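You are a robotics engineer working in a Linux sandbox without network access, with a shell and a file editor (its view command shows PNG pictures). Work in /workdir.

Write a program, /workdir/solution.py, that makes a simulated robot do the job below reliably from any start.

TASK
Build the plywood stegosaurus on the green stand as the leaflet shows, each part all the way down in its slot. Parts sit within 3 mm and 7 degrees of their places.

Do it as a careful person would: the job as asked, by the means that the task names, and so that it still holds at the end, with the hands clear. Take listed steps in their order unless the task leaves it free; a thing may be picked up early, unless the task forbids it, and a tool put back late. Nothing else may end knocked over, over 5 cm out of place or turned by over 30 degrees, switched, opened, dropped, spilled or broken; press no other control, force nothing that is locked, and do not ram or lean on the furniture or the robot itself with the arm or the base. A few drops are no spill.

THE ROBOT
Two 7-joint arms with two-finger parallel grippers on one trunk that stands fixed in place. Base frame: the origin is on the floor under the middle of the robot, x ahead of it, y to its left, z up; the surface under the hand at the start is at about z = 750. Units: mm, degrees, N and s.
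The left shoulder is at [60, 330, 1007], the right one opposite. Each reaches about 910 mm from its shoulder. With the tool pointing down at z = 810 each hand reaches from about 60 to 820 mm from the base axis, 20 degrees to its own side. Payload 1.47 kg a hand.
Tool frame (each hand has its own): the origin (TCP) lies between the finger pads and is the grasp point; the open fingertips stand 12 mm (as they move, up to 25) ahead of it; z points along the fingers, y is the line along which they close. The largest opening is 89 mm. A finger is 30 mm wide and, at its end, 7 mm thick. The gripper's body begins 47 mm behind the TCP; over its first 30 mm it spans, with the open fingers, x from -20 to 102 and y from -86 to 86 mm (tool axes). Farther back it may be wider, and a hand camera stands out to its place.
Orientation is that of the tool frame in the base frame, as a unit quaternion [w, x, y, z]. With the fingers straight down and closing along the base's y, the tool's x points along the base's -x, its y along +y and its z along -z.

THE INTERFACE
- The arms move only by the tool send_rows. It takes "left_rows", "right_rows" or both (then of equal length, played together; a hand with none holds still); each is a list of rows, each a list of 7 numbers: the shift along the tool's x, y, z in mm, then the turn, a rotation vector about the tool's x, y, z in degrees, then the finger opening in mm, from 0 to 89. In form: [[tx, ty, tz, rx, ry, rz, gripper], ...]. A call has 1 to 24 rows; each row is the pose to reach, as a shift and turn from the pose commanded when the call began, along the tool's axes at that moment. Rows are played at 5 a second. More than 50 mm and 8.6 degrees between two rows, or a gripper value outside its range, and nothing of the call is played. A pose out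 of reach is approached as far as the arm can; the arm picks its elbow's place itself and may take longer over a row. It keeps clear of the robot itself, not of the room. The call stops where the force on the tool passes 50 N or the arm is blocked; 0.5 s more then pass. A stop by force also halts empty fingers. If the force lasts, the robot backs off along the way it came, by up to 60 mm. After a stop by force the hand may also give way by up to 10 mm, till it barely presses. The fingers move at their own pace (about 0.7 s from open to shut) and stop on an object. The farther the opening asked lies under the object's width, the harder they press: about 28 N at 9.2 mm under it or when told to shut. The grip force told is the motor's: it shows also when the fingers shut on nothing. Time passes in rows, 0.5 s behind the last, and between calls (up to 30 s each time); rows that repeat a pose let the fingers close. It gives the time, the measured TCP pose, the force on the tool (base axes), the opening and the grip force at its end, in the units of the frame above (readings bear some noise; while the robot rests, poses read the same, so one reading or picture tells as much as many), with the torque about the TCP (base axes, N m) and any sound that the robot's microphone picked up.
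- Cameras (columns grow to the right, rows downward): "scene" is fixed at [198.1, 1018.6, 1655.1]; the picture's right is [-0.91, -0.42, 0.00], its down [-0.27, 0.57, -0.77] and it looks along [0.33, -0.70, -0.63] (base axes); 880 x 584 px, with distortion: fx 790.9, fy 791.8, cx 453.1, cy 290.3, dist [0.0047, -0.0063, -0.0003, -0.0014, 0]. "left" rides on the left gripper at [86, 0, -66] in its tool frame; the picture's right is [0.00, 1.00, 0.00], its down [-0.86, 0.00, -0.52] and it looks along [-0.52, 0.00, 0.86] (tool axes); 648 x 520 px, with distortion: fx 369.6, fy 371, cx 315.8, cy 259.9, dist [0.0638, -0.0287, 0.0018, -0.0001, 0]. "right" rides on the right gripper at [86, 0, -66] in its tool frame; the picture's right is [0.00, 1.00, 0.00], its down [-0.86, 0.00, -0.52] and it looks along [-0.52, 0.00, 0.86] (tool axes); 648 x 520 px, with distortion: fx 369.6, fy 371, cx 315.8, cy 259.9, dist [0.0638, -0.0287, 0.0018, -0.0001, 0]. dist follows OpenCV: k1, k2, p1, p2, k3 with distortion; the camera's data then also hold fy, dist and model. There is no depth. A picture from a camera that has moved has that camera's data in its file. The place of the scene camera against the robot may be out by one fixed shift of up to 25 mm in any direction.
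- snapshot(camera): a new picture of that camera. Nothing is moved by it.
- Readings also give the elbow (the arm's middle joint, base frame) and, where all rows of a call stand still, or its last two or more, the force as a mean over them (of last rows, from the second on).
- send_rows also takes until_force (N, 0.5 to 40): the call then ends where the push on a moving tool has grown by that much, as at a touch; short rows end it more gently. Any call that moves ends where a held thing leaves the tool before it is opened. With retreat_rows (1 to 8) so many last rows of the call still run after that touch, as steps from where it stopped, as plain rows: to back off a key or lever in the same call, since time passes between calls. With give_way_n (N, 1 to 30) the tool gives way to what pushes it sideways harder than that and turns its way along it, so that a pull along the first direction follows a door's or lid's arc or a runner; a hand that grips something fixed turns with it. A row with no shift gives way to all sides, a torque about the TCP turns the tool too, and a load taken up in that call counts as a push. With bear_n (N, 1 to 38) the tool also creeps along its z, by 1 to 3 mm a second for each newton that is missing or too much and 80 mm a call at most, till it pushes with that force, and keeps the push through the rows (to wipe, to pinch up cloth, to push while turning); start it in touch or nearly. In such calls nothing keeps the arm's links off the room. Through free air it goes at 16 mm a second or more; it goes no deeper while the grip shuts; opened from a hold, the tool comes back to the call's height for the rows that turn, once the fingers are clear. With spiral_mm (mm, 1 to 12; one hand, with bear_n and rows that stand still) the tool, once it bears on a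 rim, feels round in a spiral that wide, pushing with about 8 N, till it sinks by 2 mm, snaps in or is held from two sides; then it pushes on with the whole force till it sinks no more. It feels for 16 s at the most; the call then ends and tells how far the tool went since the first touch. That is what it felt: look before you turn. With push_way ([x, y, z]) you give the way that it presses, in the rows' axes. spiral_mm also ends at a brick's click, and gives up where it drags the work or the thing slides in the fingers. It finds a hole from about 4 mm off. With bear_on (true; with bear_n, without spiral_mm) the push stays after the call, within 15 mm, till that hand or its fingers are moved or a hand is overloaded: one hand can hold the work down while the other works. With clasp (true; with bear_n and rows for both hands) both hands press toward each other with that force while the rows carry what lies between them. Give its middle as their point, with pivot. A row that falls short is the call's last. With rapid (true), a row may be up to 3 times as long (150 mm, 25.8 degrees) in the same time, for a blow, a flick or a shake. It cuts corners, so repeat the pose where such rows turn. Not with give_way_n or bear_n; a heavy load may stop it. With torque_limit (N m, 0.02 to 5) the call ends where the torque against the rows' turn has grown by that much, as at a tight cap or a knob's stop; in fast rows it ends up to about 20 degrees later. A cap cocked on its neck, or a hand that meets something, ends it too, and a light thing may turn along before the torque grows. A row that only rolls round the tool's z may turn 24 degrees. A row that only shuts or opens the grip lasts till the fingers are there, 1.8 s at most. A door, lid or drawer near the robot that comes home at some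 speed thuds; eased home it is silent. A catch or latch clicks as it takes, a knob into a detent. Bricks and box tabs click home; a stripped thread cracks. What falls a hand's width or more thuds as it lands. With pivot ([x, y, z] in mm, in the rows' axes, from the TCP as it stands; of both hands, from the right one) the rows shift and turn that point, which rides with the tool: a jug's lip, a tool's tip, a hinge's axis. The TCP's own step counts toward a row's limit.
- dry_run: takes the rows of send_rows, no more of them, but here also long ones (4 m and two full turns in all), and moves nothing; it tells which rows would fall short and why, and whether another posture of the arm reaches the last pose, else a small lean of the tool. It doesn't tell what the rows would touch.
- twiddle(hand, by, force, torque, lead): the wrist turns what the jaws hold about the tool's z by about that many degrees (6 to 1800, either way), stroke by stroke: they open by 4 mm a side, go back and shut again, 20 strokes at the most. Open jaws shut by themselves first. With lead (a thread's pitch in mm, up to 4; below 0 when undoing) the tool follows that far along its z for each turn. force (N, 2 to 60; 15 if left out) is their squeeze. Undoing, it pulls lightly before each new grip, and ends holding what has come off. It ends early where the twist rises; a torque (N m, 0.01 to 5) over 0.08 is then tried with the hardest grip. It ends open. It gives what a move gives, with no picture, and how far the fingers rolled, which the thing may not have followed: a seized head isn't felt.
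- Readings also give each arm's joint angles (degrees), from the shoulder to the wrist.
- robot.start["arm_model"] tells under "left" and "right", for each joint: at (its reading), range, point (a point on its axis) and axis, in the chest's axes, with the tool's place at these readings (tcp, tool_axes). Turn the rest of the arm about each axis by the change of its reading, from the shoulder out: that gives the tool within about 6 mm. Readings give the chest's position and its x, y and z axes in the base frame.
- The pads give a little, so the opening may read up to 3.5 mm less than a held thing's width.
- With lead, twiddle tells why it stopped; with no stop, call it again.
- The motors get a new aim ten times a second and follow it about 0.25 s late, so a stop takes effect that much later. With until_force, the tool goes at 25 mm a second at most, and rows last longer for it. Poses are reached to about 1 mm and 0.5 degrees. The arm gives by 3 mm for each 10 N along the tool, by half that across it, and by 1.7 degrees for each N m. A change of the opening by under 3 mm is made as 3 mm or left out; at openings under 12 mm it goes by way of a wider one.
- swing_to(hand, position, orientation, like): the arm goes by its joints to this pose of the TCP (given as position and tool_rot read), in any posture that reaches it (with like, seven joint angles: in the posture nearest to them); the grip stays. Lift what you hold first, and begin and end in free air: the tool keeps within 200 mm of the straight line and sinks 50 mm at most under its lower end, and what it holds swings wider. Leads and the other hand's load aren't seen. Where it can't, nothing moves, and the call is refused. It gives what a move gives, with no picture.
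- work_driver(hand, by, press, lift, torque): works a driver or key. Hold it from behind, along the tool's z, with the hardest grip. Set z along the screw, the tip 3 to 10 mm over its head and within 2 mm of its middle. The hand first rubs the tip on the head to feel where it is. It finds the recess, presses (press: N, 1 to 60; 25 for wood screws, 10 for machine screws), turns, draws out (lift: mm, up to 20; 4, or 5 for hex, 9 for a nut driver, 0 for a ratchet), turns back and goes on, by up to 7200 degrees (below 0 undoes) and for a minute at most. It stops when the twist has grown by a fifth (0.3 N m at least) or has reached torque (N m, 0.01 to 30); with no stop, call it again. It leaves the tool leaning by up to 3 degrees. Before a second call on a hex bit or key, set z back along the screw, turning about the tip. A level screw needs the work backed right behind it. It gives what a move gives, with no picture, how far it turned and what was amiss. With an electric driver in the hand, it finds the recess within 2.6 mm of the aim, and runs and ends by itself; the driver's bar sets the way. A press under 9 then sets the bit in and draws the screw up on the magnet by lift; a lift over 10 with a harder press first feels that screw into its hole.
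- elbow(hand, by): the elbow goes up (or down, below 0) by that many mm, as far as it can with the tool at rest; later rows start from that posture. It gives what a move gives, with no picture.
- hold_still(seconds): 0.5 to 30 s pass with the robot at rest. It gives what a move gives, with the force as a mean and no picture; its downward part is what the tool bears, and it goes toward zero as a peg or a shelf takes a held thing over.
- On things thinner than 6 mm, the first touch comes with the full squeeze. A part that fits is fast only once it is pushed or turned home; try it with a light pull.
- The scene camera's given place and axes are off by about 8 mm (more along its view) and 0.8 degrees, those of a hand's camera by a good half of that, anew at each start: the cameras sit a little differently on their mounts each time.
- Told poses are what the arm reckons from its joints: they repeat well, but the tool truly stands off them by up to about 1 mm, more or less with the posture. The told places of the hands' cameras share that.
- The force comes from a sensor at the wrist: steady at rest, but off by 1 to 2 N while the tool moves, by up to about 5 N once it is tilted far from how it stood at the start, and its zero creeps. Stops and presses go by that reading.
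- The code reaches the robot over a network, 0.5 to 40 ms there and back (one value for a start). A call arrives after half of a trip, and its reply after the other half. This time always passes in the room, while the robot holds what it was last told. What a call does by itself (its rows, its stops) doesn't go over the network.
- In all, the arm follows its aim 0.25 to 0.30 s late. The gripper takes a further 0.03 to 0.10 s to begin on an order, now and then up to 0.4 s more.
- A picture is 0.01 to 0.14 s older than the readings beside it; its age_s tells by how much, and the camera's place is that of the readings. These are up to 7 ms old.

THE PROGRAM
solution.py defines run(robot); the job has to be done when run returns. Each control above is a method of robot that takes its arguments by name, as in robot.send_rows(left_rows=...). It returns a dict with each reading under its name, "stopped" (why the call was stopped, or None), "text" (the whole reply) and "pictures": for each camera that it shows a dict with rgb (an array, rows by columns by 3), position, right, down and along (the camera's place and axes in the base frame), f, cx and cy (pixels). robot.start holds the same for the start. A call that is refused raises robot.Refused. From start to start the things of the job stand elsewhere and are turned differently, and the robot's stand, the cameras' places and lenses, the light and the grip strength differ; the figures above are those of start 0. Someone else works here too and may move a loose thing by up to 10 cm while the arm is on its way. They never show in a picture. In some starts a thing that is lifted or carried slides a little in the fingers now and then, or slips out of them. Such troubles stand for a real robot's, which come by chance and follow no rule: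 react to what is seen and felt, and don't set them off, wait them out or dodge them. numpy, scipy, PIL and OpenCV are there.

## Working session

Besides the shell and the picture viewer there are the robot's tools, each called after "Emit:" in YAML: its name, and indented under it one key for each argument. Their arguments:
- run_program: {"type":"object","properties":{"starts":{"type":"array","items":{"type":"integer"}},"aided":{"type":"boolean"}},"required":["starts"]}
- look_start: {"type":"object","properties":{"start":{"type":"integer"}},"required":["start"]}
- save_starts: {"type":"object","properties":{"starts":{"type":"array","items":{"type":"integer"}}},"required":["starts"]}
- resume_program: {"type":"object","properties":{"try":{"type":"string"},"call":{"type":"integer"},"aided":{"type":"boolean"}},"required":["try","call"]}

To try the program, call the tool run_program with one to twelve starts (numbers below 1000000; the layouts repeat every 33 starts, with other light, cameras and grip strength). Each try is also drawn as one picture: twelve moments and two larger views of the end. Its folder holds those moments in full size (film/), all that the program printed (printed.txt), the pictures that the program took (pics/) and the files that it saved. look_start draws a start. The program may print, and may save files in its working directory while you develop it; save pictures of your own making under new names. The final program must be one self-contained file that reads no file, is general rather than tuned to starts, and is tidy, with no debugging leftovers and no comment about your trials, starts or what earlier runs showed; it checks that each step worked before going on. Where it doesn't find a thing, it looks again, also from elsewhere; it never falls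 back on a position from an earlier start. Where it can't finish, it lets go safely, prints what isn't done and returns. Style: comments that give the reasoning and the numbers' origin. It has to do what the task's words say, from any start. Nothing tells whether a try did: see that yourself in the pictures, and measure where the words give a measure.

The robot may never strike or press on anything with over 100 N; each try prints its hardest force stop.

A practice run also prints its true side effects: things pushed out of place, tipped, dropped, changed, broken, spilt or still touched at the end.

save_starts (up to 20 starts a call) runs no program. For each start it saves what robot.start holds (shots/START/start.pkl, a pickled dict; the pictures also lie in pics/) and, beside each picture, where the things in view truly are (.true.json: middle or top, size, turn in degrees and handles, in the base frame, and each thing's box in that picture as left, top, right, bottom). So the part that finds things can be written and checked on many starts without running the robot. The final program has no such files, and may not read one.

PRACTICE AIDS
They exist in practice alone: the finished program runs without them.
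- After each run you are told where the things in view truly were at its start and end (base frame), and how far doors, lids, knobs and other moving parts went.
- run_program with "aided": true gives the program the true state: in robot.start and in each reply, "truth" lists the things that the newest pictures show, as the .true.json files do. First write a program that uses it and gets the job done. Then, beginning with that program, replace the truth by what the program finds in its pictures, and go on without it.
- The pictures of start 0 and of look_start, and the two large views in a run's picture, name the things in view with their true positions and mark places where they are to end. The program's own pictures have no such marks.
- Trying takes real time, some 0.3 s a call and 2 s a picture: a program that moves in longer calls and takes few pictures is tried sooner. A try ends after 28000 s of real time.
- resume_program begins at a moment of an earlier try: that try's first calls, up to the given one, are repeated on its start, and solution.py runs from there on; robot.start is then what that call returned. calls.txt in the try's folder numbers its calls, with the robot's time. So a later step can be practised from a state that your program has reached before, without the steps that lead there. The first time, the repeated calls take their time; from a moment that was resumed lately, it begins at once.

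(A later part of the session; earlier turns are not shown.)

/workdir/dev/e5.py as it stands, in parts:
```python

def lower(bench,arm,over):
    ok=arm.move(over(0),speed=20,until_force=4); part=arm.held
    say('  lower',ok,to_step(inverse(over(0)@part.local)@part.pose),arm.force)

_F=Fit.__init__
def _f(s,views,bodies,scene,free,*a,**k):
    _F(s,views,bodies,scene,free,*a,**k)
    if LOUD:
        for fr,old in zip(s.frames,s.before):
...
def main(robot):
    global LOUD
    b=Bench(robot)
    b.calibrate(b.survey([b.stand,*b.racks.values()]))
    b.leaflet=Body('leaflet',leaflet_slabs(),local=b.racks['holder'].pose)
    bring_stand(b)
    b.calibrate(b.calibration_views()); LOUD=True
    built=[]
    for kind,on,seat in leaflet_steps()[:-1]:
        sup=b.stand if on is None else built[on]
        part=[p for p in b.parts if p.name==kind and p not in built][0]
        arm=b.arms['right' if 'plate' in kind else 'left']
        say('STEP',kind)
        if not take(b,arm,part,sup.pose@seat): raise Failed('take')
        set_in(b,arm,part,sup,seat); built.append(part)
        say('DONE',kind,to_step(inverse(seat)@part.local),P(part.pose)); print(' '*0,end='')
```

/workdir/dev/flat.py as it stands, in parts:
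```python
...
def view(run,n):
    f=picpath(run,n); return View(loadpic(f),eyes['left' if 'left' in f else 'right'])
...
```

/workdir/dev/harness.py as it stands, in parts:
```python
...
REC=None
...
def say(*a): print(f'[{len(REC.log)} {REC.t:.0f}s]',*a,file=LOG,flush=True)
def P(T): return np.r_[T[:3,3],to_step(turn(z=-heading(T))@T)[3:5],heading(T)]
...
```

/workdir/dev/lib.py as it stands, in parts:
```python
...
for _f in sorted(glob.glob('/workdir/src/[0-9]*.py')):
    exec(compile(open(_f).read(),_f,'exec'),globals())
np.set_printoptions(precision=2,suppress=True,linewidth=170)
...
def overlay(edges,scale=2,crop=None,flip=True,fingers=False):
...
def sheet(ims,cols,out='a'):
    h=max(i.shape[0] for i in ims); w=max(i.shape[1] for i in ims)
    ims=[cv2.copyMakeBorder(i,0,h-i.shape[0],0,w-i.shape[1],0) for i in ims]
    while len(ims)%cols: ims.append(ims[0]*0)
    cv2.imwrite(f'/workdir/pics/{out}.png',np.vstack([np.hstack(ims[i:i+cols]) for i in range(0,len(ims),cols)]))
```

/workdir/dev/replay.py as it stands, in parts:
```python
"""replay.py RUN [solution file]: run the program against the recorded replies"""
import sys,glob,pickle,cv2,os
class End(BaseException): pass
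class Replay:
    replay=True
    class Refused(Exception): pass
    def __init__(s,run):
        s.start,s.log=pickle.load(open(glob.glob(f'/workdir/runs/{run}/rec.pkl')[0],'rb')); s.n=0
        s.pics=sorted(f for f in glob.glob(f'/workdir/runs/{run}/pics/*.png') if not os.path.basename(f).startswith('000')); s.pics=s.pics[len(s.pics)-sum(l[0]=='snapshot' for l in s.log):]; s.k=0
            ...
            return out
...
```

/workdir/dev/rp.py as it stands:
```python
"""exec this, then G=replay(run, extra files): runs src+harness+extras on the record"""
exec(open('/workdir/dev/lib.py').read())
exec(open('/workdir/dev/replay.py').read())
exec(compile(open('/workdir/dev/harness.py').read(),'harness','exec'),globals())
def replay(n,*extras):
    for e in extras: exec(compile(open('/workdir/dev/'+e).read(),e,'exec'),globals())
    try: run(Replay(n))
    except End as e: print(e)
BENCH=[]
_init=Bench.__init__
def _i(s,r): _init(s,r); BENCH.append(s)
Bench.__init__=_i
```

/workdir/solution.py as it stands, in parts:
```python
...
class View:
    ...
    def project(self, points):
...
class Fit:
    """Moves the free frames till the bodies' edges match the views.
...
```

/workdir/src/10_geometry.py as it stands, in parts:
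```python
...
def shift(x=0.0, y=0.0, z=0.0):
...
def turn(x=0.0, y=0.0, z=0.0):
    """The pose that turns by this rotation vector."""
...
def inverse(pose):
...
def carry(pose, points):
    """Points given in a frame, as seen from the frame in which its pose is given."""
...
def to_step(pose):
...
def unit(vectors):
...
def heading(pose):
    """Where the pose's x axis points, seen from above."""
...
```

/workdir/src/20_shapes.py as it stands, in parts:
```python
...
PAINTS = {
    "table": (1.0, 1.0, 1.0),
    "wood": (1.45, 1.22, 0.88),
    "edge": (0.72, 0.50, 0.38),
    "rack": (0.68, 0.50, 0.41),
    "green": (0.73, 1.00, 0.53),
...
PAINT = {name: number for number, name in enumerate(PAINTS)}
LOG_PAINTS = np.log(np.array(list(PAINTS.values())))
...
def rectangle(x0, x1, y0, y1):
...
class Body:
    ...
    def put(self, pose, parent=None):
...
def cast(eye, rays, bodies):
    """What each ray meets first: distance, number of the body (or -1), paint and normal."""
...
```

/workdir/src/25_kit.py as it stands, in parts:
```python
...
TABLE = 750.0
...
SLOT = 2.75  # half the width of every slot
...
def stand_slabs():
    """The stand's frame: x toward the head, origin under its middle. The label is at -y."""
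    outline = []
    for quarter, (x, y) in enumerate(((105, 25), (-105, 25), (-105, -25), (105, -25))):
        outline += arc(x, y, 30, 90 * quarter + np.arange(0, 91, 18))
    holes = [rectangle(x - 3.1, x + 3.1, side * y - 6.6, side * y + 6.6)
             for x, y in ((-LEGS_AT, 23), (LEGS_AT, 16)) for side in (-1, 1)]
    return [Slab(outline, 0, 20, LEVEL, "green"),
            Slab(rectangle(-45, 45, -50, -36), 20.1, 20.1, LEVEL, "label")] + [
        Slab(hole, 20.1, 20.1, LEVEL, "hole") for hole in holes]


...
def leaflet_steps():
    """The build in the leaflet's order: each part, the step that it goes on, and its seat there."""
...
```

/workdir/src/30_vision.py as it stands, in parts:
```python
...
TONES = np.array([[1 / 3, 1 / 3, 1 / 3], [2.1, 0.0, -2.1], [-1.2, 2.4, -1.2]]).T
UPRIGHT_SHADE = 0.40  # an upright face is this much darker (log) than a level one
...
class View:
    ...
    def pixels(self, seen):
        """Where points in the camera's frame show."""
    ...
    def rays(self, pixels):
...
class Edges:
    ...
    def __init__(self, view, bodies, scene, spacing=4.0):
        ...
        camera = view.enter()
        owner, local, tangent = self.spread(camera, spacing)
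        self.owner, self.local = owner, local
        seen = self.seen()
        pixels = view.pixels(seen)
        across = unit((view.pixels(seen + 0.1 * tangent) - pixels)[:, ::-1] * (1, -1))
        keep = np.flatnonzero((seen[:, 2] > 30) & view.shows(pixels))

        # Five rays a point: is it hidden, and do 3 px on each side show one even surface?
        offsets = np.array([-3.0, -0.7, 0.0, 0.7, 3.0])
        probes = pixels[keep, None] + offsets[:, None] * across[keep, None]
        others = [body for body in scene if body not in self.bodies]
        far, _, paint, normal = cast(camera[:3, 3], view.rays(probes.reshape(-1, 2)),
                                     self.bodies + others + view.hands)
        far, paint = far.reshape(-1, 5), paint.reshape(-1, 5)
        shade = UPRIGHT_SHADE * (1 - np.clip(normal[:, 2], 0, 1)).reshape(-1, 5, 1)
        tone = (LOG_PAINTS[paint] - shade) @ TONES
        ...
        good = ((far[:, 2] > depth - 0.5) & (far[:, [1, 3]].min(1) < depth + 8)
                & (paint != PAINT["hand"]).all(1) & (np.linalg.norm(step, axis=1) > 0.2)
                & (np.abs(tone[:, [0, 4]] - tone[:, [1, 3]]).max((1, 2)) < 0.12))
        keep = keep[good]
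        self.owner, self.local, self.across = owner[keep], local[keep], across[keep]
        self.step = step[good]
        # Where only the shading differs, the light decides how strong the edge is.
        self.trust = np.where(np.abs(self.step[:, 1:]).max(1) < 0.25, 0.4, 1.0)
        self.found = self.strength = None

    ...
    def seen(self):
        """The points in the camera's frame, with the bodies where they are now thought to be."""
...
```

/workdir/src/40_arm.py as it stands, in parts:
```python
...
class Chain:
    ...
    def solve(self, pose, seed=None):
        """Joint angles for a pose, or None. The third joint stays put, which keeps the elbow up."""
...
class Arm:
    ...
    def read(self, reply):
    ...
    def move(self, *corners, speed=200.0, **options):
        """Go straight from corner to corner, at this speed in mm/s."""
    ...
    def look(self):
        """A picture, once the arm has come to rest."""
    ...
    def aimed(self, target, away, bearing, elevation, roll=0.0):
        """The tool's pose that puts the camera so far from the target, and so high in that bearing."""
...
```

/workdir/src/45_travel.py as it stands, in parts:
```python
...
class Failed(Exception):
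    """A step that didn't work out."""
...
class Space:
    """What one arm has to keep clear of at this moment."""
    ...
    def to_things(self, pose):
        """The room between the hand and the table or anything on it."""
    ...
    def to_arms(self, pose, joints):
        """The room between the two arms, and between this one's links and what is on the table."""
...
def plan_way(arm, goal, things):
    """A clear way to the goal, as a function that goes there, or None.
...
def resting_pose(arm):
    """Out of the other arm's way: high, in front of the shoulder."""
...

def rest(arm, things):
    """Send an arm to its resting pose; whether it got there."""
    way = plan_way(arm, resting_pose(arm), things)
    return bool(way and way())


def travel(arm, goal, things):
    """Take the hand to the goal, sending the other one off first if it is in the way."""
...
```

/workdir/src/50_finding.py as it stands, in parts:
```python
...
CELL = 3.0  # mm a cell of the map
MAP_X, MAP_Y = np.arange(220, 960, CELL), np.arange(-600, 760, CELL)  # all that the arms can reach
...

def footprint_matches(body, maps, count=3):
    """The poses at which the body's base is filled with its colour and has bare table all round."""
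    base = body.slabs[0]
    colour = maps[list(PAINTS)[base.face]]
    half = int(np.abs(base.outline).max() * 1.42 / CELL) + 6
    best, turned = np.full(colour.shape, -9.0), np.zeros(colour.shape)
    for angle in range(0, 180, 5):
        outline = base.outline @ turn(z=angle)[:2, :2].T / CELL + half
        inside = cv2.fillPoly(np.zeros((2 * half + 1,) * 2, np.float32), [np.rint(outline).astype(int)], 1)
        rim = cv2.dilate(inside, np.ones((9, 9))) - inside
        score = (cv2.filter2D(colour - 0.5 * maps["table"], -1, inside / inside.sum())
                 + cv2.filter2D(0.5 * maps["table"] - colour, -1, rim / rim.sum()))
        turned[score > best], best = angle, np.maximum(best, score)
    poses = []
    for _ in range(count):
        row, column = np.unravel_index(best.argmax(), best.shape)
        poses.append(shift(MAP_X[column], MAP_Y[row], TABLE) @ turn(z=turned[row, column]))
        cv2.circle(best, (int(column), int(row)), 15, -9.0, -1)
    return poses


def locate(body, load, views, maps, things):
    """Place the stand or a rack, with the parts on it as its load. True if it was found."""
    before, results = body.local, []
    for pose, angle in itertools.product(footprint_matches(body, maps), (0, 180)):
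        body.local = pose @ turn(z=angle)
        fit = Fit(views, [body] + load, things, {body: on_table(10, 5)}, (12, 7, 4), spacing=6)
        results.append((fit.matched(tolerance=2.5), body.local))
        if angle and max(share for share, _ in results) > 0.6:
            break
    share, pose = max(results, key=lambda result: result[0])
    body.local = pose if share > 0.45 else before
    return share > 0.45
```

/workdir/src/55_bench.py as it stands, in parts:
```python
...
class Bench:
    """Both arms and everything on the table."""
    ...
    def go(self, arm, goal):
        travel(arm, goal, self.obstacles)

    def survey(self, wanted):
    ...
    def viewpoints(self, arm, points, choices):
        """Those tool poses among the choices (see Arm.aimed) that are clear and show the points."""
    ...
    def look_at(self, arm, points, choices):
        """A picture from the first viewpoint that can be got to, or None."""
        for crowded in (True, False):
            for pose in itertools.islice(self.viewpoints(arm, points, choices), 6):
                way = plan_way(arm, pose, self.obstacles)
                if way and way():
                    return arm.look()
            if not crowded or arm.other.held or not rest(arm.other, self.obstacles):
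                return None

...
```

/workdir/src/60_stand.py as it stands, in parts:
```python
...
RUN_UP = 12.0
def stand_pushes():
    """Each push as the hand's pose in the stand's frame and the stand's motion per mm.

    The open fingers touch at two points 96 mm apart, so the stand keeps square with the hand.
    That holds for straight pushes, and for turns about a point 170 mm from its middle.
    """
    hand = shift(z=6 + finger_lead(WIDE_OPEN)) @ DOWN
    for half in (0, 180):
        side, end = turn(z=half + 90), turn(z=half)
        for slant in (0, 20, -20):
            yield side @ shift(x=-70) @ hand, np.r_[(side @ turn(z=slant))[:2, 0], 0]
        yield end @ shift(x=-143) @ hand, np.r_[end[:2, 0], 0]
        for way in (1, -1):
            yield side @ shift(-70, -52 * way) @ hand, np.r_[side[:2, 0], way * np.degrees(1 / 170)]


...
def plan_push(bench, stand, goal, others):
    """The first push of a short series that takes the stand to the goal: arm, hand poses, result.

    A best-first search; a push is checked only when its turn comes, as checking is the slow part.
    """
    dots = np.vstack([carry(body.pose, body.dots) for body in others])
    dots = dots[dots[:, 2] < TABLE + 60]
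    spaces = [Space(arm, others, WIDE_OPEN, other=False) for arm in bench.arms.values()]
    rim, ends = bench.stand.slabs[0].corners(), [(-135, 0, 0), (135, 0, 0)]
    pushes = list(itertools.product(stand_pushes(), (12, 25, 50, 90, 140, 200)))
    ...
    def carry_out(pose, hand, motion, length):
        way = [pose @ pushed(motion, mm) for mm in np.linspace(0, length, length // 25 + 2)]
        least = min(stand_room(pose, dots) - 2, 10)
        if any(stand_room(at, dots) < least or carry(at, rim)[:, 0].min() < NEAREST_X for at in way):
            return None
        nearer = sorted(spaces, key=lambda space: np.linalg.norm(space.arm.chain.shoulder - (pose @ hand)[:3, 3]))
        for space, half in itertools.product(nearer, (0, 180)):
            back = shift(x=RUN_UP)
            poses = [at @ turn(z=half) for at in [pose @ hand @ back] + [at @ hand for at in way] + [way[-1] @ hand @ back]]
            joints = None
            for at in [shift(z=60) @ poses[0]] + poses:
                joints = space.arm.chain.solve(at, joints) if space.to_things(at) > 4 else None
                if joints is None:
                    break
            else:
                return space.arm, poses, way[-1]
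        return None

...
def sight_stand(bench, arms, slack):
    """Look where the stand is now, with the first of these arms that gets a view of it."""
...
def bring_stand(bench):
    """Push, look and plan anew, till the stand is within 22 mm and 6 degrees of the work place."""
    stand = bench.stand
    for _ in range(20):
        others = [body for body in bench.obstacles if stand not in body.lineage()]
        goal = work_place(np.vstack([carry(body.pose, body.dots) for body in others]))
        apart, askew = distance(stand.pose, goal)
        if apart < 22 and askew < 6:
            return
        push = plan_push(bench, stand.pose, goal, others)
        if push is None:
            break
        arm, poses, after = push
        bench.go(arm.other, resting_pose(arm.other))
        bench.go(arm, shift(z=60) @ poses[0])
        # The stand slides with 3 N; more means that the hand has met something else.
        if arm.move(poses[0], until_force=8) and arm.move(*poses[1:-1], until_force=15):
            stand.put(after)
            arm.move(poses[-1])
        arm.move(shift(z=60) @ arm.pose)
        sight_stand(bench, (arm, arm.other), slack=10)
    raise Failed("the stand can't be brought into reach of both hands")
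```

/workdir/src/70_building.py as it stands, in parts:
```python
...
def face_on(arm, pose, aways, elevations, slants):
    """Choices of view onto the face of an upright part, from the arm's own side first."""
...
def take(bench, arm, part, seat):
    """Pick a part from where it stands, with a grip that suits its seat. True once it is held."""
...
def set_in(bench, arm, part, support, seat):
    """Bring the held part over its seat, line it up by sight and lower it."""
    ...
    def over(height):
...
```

View /workdir/pics/a.png

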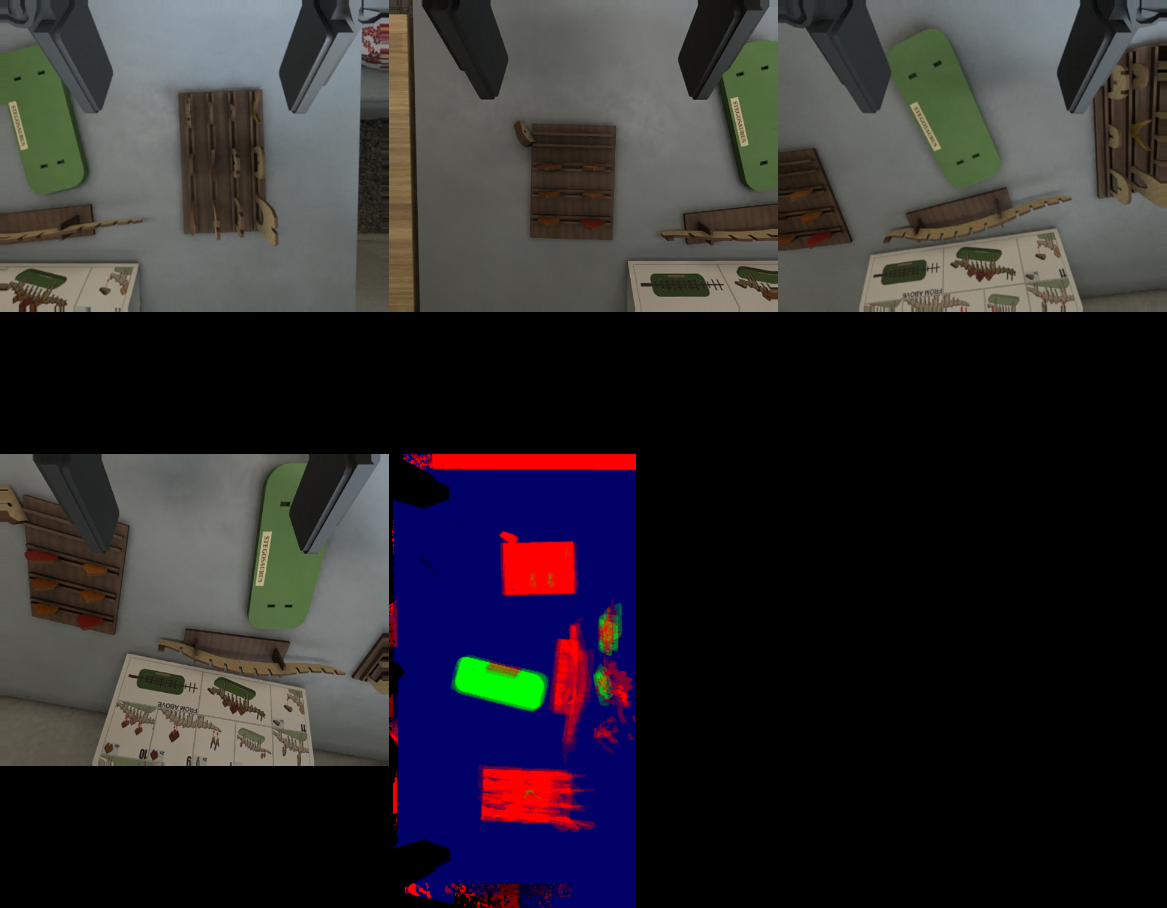

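```bash
cd /workdir && python3 - <<'EOF'
s=open('src/50_finding.py').read()
s=s.replace('''def footprint_matches(body, maps, count=3):
    """The poses at which the body's base is filled with its colour and has bare table all round."""
    base = body.slabs[0]
    colour = maps[list(PAINTS)[base.face]]
''','''def footprint_matches(body, maps, things, count=4):
    """The poses at which the body's base is filled with its colour and has bare table all round."""
    base = body.slabs[0]
    colour = maps[list(PAINTS)[base.face]].copy()
    for other in things:
        if other.parent is None and other is not body:
            cells = (carry(other.pose, other.corners)[:, :2] - (MAP_X[0], MAP_Y[0])) / CELL
            cv2.fillPoly(colour, [cv2.convexHull(np.rint(cells).astype(np.int32))], 0)
''')
s=s.replace('''    for pose, angle in itertools.product(footprint_matches(body, maps), (0, 180)):
        body.local = pose @ turn(z=angle)
''','''    # What stands on a rack smears its footprint, so the fit also starts a little to either side.
    for pose, aside, angle in itertools.product(footprint_matches(body, maps, things), (0, 14, -14), (0, 180)):
        body.local = pose @ shift(y=aside) @ turn(z=angle)
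''')
open('src/50_finding.py','w').write(s)
EOF
cat > /tmp/t.py <<'EOF'
exec(open('/workdir/dev/rp.py').read())
oc=Bench.check
def check(self,root,view,slack=6):
    p=P(root.pose); ok=oc(self,root,view,slack); say('check',root.name,ok,view is not None,p,P(root.pose)); return ok
Bench.check=check
ow=watch
def watch(bench,arm,seat,part):
    v=ow(bench,arm,seat,part)
    if v is None:
        a=arm.other; lower=part.dots; lower=lower[lower[:,2]<np.median(lower[:,2])][::3]; pts=carry(seat@shift(z=25),lower); sp=Space(a,bench.obstacles)
        for c in face_on(a,seat,(250,290,340),(30,40,50),(20,40,60))[:40]:
            p=a.aimed(pts.mean(0),*c); j=a.chain.solve(p); eye=(p@a.mount.local)[:3,3]
            far,own=cast(eye,unit(pts-eye),bench.things)[:2]
            print(np.round(c),j is not None and (round(sp.to_things(p)),round(sp.to_arms(p,j))),round(float(np.mean(far>np.linalg.norm(pts-eye,axis=1)-8)),2))
    return v
replay(sys.argv[1],'e5.py')
for i,l in enumerate(REC.log):
    if isinstance(l[2],str) or l[2]['stopped']: print(i+1,l[0],l[2] if isinstance(l[2],str) else l[2]['stopped'][:90])
EOF
python3 /tmp/t.py 017_start3 2>&1 | cut -c1-200 | grep -v "^ " | head; python3 /tmp/t.py 017_start1 2>&1 | cut -c1-200 | grep -v "^ \|fit \|rack\|holder" & python3 /tmp/t.py 017_start4 2>&1 | cut -c1-200 | grep -v "^ \|fit \|rack\|holder" > /tmp/o4; wait; cat /tmp/o4
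```

```text
real 15 cpu 15
diverged at 14: hold_still vs swing_to
[22 41s] check stand True True [501.88  49.01 750.     0.     0.    52.83] [494.04  55.47 750.    -0.     0.    48.86]
[44 70s] check stand False True [494.04  55.47 750.    -0.     0.    48.86] [461.28  94.16 750.    -0.     0.    32.27]
[66 110s] check stand False True [461.28  94.16 750.    -0.     0.    32.27] [486.51  19.49 750.     0.    -0.     5.61]
[88 145s] check stand False True [486.51  19.49 750.     0.    -0.     5.61] [489.17  70.23 750.    -0.    -0.   -11.11]
[110 181s] check stand False True [489.17  70.23 750.    -0.    -0.   -11.11] [475.86  32.52 750.    -0.    -0.   -24.92]
[132 218s] check stand False True [475.86  32.52 750.    -0.    -0.   -24.92] [446.55 -10.74 750.    -0.     0.   -42.92]
[154 251s] check stand False True [446.55 -10.74 750.    -0.     0.   -42.92] [468.28   9.68 750.     0.     0.   -52.58]
[165 274s] check stand True True [385.95 -24.01 750.    -0.     0.   -82.92] [384.24 -22.73 750.     0.     0.   -83.11]
[175 294s] check stand True True [384.24 -22.73 750.     0.     0.   -83.11] [393.3  -21.71 750.     0.     0.   -82.87]
[197 329s] check stand False True [393.3  -21.71 750.     0.     0.   -82.87] [466.87  -5.93 750.    -0.    -0.   -82.57]
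[208 349s] check stand True True [441.93  -7.34 750.    -0.    -0.   -90.99] [445.14  -8.38 750.     0.    -0.   -90.86]
[219 366s] check stand True True [445.89  41.62 750.     0.    -0.   -90.86] [449.23  40.71 750.     0.    -0.   -90.87]
[268 427s] STEP hind leg
[295 469s]   lower True [-0.32  0.64  0.53  0.32 -0.09 -0.09] [-0.2 -0.2  2.2]
[302 474s] DONE hind leg [-0.13  0.14  0.62  0.07 -0.   -0.09] [448.4  124.94 760.62   0.07  -0.    -0.98]
[302 474s] STEP foreleg
[332 520s]   lower False [-0.46 -0.63  0.93 -0.14  0.27  0.32] [ 0.9 -0.3  1. ]
[339 525s] DONE foreleg [-0.02 -0.76  0.04 -0.86  0.84  0.31] [445.72 -42.77 760.04  -0.86   0.84  -0.62]
[339 525s] STEP backbone
[371 570s]   lower True [-0.    0.16  0.77 -0.04  0.15 -0.02] [-0.1  0.   2.4]
[378 575s] DONE backbone [ 0.11 -0.19  0.11 -0.16 -0.13 -0.08] [447.12  40.46 816.11  -0.16  -0.13 -90.99]
[378 575s] STEP long rib
Traceback (most recent call last):
Failed: the left hand was stopped on its way
ERROR Failed('the left hand was stopped on its way')
real 60 cpu 52
17 send_rows stopped in row 3 (right hand): the force on the tool changed by as much as was asked; the 
27 send_rows stopped in row 6 (right hand): the force on the tool changed by as much as was asked; the 
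49 send_rows stopped in row 9 (left hand): the force on the tool changed by as much as was asked; the c
71 send_rows stopped in row 4 (right hand): the force on the tool changed by as much as was asked; the 
93 send_rows stopped in row 5 (left hand): the force on the tool changed by as much as was asked; the c
115 send_rows stopped in row 6 (left hand): the force on the tool changed by as much as was asked; the c
137 send_rows stopped in row 3 (right hand): the force on the tool changed by as much as was asked; the 
170 send_rows stopped in row 2 (right hand): the force on the tool changed by as much as was asked; the 
180 send_rows stopped in row 5 (right hand): the force on the tool changed by as much as was asked; the 
332 send_rows stopped in row 4 (left hand): the force on the tool changed by as much as was asked; the c
394 send_rows stopped in row 4 (left hand): the held thing left the tool; the commanded pose is now the 
[33 64s] check stand False True [611.08  18.32 750.    -0.     0.   -98.46] [572.92 108.56 750.     0.    -0.   -98.17]
[43 90s] check stand True True [572.92 108.56 750.     0.    -0.   -98.17] [559.3  108.47 750.     0.    -0.   -98.16]
[66 130s] check stand False True [422.28  79.73 750.     0.    -0.   -98.16] [428.91 113.82 750.     0.     0.   -98.62]
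[88 166s] check stand False True [428.91 113.82 750.     0.     0.   -98.62] [416.61  34.86 750.    -0.     0.   -98.48]
[98 190s] check stand True True [416.61  34.86 750.    -0.     0.   -98.48] [428.95  34.86 750.     0.     0.   -93.91]
[147 252s] STEP hind leg
[173 291s]   lower True [ 0.18 -0.48  0.55 -0.02  0.03 -0.35] [-0.9  0.5  1.5]
[180 297s] DONE hind leg [-0.08 -0.39  0.62 -0.22  0.01 -0.42] [434.48 117.08 760.62  -0.22   0.    -4.46]
[180 297s] STEP foreleg
[211 341s]   lower True [-0.08  0.02  0.52  0.01  0.18 -0.15] [ 0.2 -0.2  0.7]
[218 346s] DONE foreleg [ 0.52 -0.15 -0.93 -1.12  1.17 -0.14] [422.75 -49.46 759.07  -1.12   1.17  -4.32]
[218 346s] STEP backbone
[248 392s]   lower False [ 0.17  0.44  0.65 -0.02 -0.03  0.32] [-0.1  0.2  0.1]
[255 397s] DONE backbone [ 0.17 -0.05  0.33  0.13  0.03  0.01] [428.78  33.59 816.33   0.13   0.03 -94.1 ]
[255 397s] STEP long rib
Traceback (most recent call last):
AttributeError: 'NoneType' object has no attribute 'tool'
[ 250. -114.   30.  180.] (82, 36) 0.92
[250. -74.  30. 180.] (84, 42) 0.9
[ 250. -134.   30.  180.] False 0.78
[ 250. -114.   40.  180.] (65, 1) 0.98
[250. -74.  40. 180.] (68, 29) 0.98
[250. -54.  30. 180.] (78, 42) 0.78
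[ 290. -114.   30.  180.] (100, 42) 0.94
[290. -74.  30. 180.] (100, 42) 0.92
[ 250. -154.   30.  180.] (72, 19) 0.7
[ 250. -134.   40.  180.] False 0.86
[ 250. -114.   50.  180.] (51, -29) 1.0
[250. -74.  50. 180.] (54, -5) 1.0
[250. -54.  40. 180.] (64, 18) 0.84
[250. -34.  30. 180.] (76, 38) 0.72
[250.  66.  30. 180.] False 0.84
[250. 106.  30. 180.] (83, -98) 0.86
[ 290. -134.   30.  180.] False 0.78
[ 290. -114.   40.  180.] (100, 33) 0.98
[290. -74.  40. 180.] (100, 42) 1.0
[290. -54.  30. 180.] (100, 42) 0.78
[ 340. -114.   30.  180.] (100, 42) 0.96
[340. -74.  30. 180.] (100, 42) 0.92
[ 250. -154.   40.  180.] (59, -18) 0.76
[ 250. -134.   50.  180.] False 0.92
[250. -54.  50. 180.] (52, -7) 0.9
[250. -34.  40. 180.] (63, 6) 0.76
[250.  46.  30. 180.] False 0.74
[250.  66.  40. 180.] False 0.94
[250. 106.  40. 180.] (66, -69) 0.96
[250. 126.  30. 180.] (76, -92) 0.76
[ 290. -154.   30.  180.] (100, 42) 0.7
[ 290. -134.   40.  180.] False 0.86
[ 290. -114.   50.  180.] (88, -8) 1.0
[290. -74.  50. 180.] (91, 25) 1.0
[290. -54.  40. 180.] (100, 42) 0.84
[290. -34.  30. 180.] (100, 42) 0.72
[290.  66.  30. 180.] False 0.84
[290. 106.  30. 180.] False 0.88
[ 340. -134.   30.  180.] False 0.78
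[ 340. -114.   40.  180.] (100, 42) 0.98
ERROR AttributeError("'NoneType' object has no attribute 'tool'")
real 58 cpu 50
16 send_rows stopped in row 2 (left hand): the force on the tool changed by as much as was asked; the c
38 send_rows stopped in row 2 (left hand): the force on the tool changed by as much as was asked; the c
71 send_rows stopped in row 5 (left hand): the force on the tool changed by as much as was asked; the c
93 send_rows stopped in row 3 (right hand): the force on the tool changed by as much as was asked; the 
248 send_rows stopped in row 9 (left hand): the force on the tool changed by as much as was asked; the c
```

```bash
cd /workdir && cat >> dev/rp.py <<'EOF'
FITS=[]
_Fi=Fit.__init__
def _fi(s,views,bodies,scene,free,*a,**k):
    _Fi(s,views,bodies,scene,free,*a,**k)
    n=len(REC.log)
    if n in SHOW:
        for e in s.edges:
            part=s.frames[-1]; px=e.view.project(carry(part.pose,part.corners)) if part.slabs else np.array([[0,0],[648,520]])
            c=(px.min(0)+px.max(0))/2; h=max(np.ptp(px,axis=0).max()/2+25,60); c=np.clip(c,min(h,260),[648-min(h,324),520-min(h,260)])
            FITS.append(overlay(e,scale=300/h,crop=(max(c[0]-h,0),c[0]+h,max(c[1]-h,0),c[1]+h)))
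            cv2.putText(FITS[-1],f'{n} {part.name}',(5,20),0,.6,(0,255,255),2)
        sheet(FITS,min(len(FITS),COLS))
        if n>=max(SHOW) and STOP: raise End('shown')
Fit.__init__=_fi
SHOW=[]; COLS=2; STOP=True
EOF
cat > /tmp/t.py <<'EOF'
exec(open('/workdir/dev/rp.py').read())
SHOW=[209,218]
import re
replay('017_start4','e5.py')
EOF
cp src/50_finding.py /tmp/50new.py; grep "fit 2 foreleg" runs/017_start4/printed.txt; sed -i 's/^for _f in sorted(glob.glob(.*$/for _f in sorted(glob.glob("\/workdir\/src\/[0-9]*.py")) if not os.environ.get("SRC") else [os.environ["SRC"]]:/; s/exec(compile(open(_f).read(),_f/exec(compile(open(_f).read().split("import pickle, time, traceback")[0],_f/' dev/lib.py; SRC=runs/017_start4/solution.py python3 /tmp/t.py | tail -3
```

```text
[209 338s]     fit 2 foreleg [-0.02 -0.16 -1.11  0.08 -0.17 -0.06] m 0.91 n110 [0.31 0.22 0.27 0.16 0.3  0.36]
[218 346s]     fit 2 foreleg [ 0.6  -0.16 -1.45 -1.13  0.99  0.01] m 0.84 n143 [0.4  0.48 0.43 0.28 0.3  0.4 ]
[211 341s]   lower True [-0.08  0.02  0.52  0.01  0.18 -0.15] [ 0.2 -0.2  0.7]
real 40 cpu 40
shown
```

View /workdir/pics/a.png

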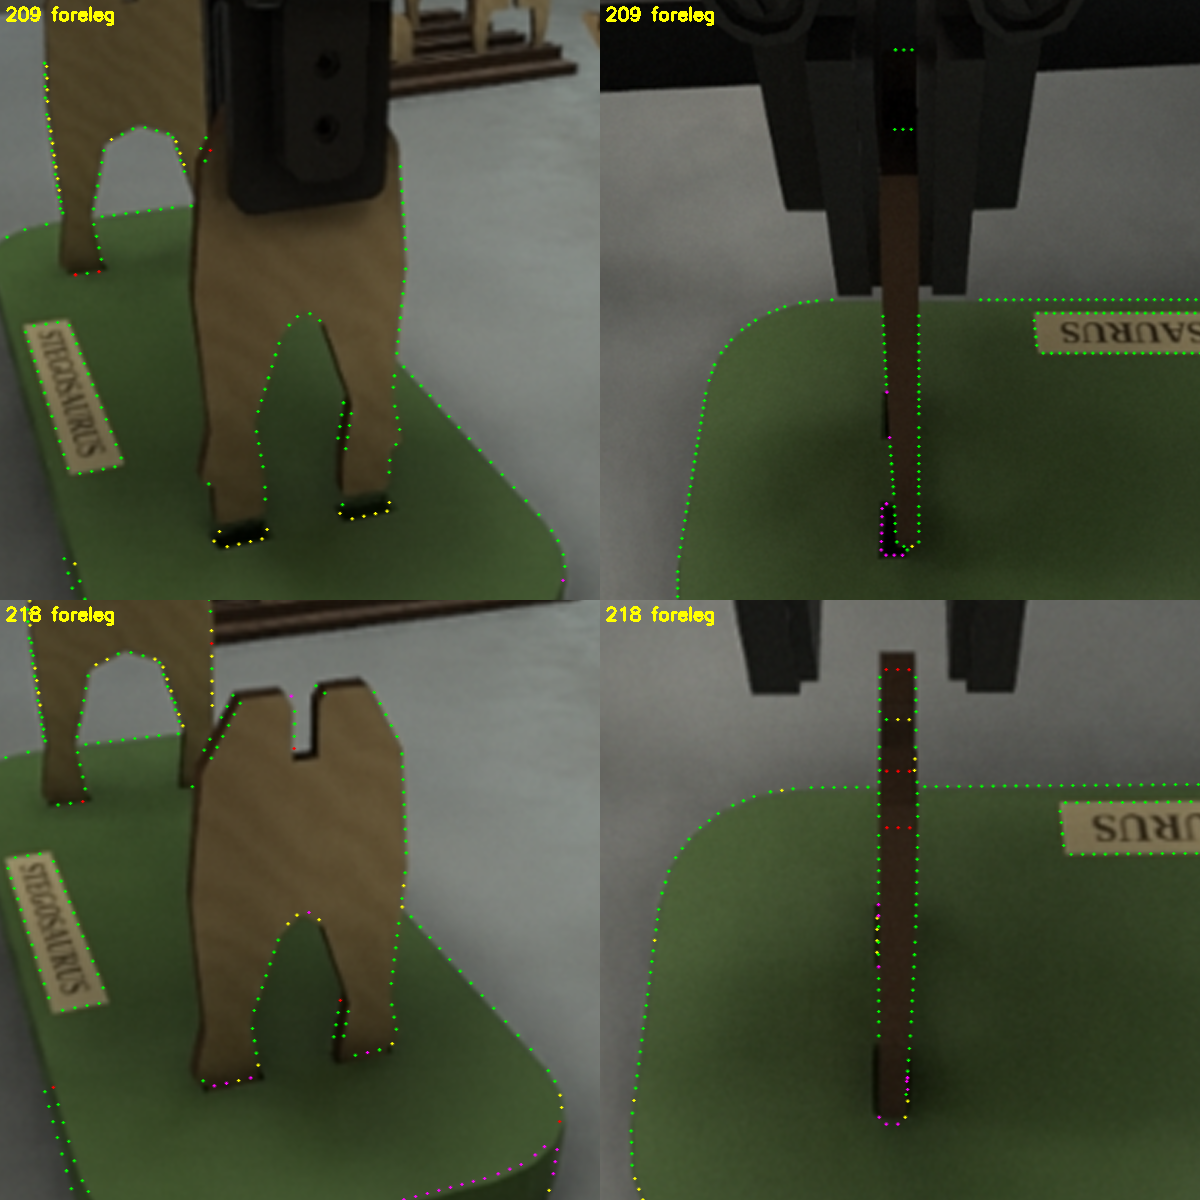

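```bash
cd /workdir && python3 - <<'EOF'
s=open('src/30_vision.py').read()
a=s.index("        # Five rays a point"); b=s.index("        self.found = self.strength = None")
s=s[:a]+'''        # Seven rays a point: is it hidden, and how far does one even surface show on each side?
        offsets = np.array([-3.0, -1.7, -0.7, 0.0, 0.7, 1.7, 3.0])
        probes = pixels[keep, None] + offsets[:, None] * across[keep, None]
        others = [body for body in scene if body not in self.bodies]
        far, _, paint, normal = cast(camera[:3, 3], view.rays(probes.reshape(-1, 2)),
                                     self.bodies + others + view.hands)
        far, paint = far.reshape(-1, 7), paint.reshape(-1, 7)
        shade = UPRIGHT_SHADE * (1 - np.clip(normal[:, 2], 0, 1)).reshape(-1, 7, 1)
        tone = (LOG_PAINTS[paint] - shade) @ TONES
        depth = np.linalg.norm(seen[keep], axis=1)
        step = tone[:, 4] - tone[:, 2]
        even, wide = (np.abs(tone[:, pair] - tone[:, [2, 4]]).max((1, 2)) < 0.12 for pair in ([1, 5], [0, 6]))
        good = ((far[:, 3] > depth - 0.5) & (far[:, [2, 4]].min(1) < depth + 8) & even
                & (paint != PAINT["hand"]).all(1) & (np.linalg.norm(step, axis=1) > 0.2))
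        keep = keep[good]
        self.owner, self.local, self.across = owner[keep], local[keep], across[keep]
        self.step = step[good]
        # Where only the shading differs, the light decides how strong the edge is; a close
        # neighbour blurs into it.
        self.trust = np.where(np.abs(self.step[:, 1:]).max(1) < 0.25, 0.4, 1.0) * np.where(wide[good], 1.0, 0.5)
'''+s[b:]
open('src/30_vision.py','w').write(s)
s=open('src/25_kit.py').read()
s=s.replace("rectangle(x - 3.1, x + 3.1, side * y - 6.6, side * y + 6.6)","rectangle(x - SLOT, x + SLOT, side * y - 6.25, side * y + 6.25)")
open('src/25_kit.py','w').write(s)

s=open('src/45_travel.py').read()
a=s.index('def rest(')
s=s[:a]+'''def travel(arm, goals, things):
    """Take the hand to the first goal that there is a way to; whether it got there.

    goals is a function, as the choice changes once the arms have gone to rest to make room.
    """
    for resting in (None, arm, arm.other):
        if resting:
            way = None if resting.held else plan_way(resting, resting_pose(resting), things)
            if not (way and way()):
                continue
        for goal in itertools.islice(goals(), 5):
            way = plan_way(arm, goal, things)
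            if way:
                return way()
    return False
'''
open('src/45_travel.py','w').write(s)
s=open('src/55_bench.py').read()
s=s.replace('''        travel(arm, goal, self.obstacles)
''','''        if not travel(arm, lambda: [goal], self.obstacles):
            raise Failed(f"the {arm.side} hand didn't get through")
''')
a=s.index('        for crowded in'); b=s.index('    def check')
s=s[:a]+'''        there = travel(arm, lambda: self.viewpoints(arm, points, choices), self.obstacles)
        return arm.look() if there else None

'''+s[b:]
open('src/55_bench.py','w').write(s)

s=open('src/60_stand.py').read()
a=s.index("        # The stand slides with 3 N"); b=s.index("        sight_stand(bench, (arm, arm.other)")
s=s[:a]+'''        # The hand rises as it pushes: pads that bear down on the stand's side wedge it to the table.
        if arm.move(poses[0], until_force=8):
            rises = np.linspace(0, 8, len(poses) - 1)
            arm.move(*(shift(z=rise) @ pose for rise, pose in zip(rises, poses[1:])), until_force=30)
            reached = arm.pose @ inverse(poses[1]) @ stand.pose
            stand.put(shift(*reached[:2, 3], TABLE) @ turn(z=heading(reached)))
            arm.move(arm.pose @ inverse(poses[1]) @ poses[0])
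        arm.move(shift(z=60) @ arm.pose)
'''+s[b:]
s=s.replace("arm, poses, after = push","arm, poses = push").replace("return space.arm, poses, way[-1]","return space.arm, poses")
s=s.replace('''            back = shift(x=RUN_UP)
            poses = [at @ turn(z=half) for at in [pose @ hand @ back] + [at @ hand for at in way] + [way[-1] @ hand @ back]]
''','''            poses = [at @ turn(z=half) for at in [pose @ hand @ shift(x=RUN_UP)] + [at @ hand for at in way]]
''')
s=s.replace("takes the stand to the goal: arm, hand poses, result.","takes the stand to the goal: the arm and its poses.")
s=s.replace("hand = shift(z=6 + finger_lead","hand = shift(z=4 + finger_lead").replace("space.to_things(at) > 4 else","space.to_things(at) > 3.5 else")
open('src/60_stand.py','w').write(s)

s=open('dev/e5.py').read()
a=s.index('def lower'); b=s.index('_F=')
s=s[:a]+'''def lower(bench,arm,over):
    for _ in range(3):
        ok=arm.move(over(0.3),speed=20,until_force=5); part=arm.held
        e=to_step(inverse(over(0)@part.local)@part.pose)
        say('  lower',ok,e,arm.force)
        if e[2]<1.5: break

'''+s[b:]
a=s.index('    built=[]')
s=s[:a]+'''    built=[]; gone=[]
    for kind,on,seat in leaflet_steps()[:-1]:
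        sup=b.stand if on is None else built[on]
        if sup is None: built.append(None); continue
        part=[p for p in b.parts if p.name==kind and p not in built][0]
        arm=b.arms['right' if 'plate' in kind else 'left']
        say('STEP',kind)
        try:
            if not take(b,arm,part,sup.pose@seat) and not take(b,arm,part,sup.pose@seat): raise Failed('take')
            set_in(b,arm,part,sup,seat); built.append(part)
        except Failed as e:
            say('FAILED',e,arm.stopped,arm.gap); print(kind,e,arm.gap)
            if arm.held and arm.gap>2 or len(built)<3: raise
            arm.held=None; b.parts.remove(part); built.append(None); continue
        say('DONE',kind,to_step(inverse(seat)@part.local),P(part.pose))
'''
open('dev/e5.py','w').write(s)
EOF
dev/build.sh dev/harness.py dev/e5.py
```

```text
1550 solution.py
```

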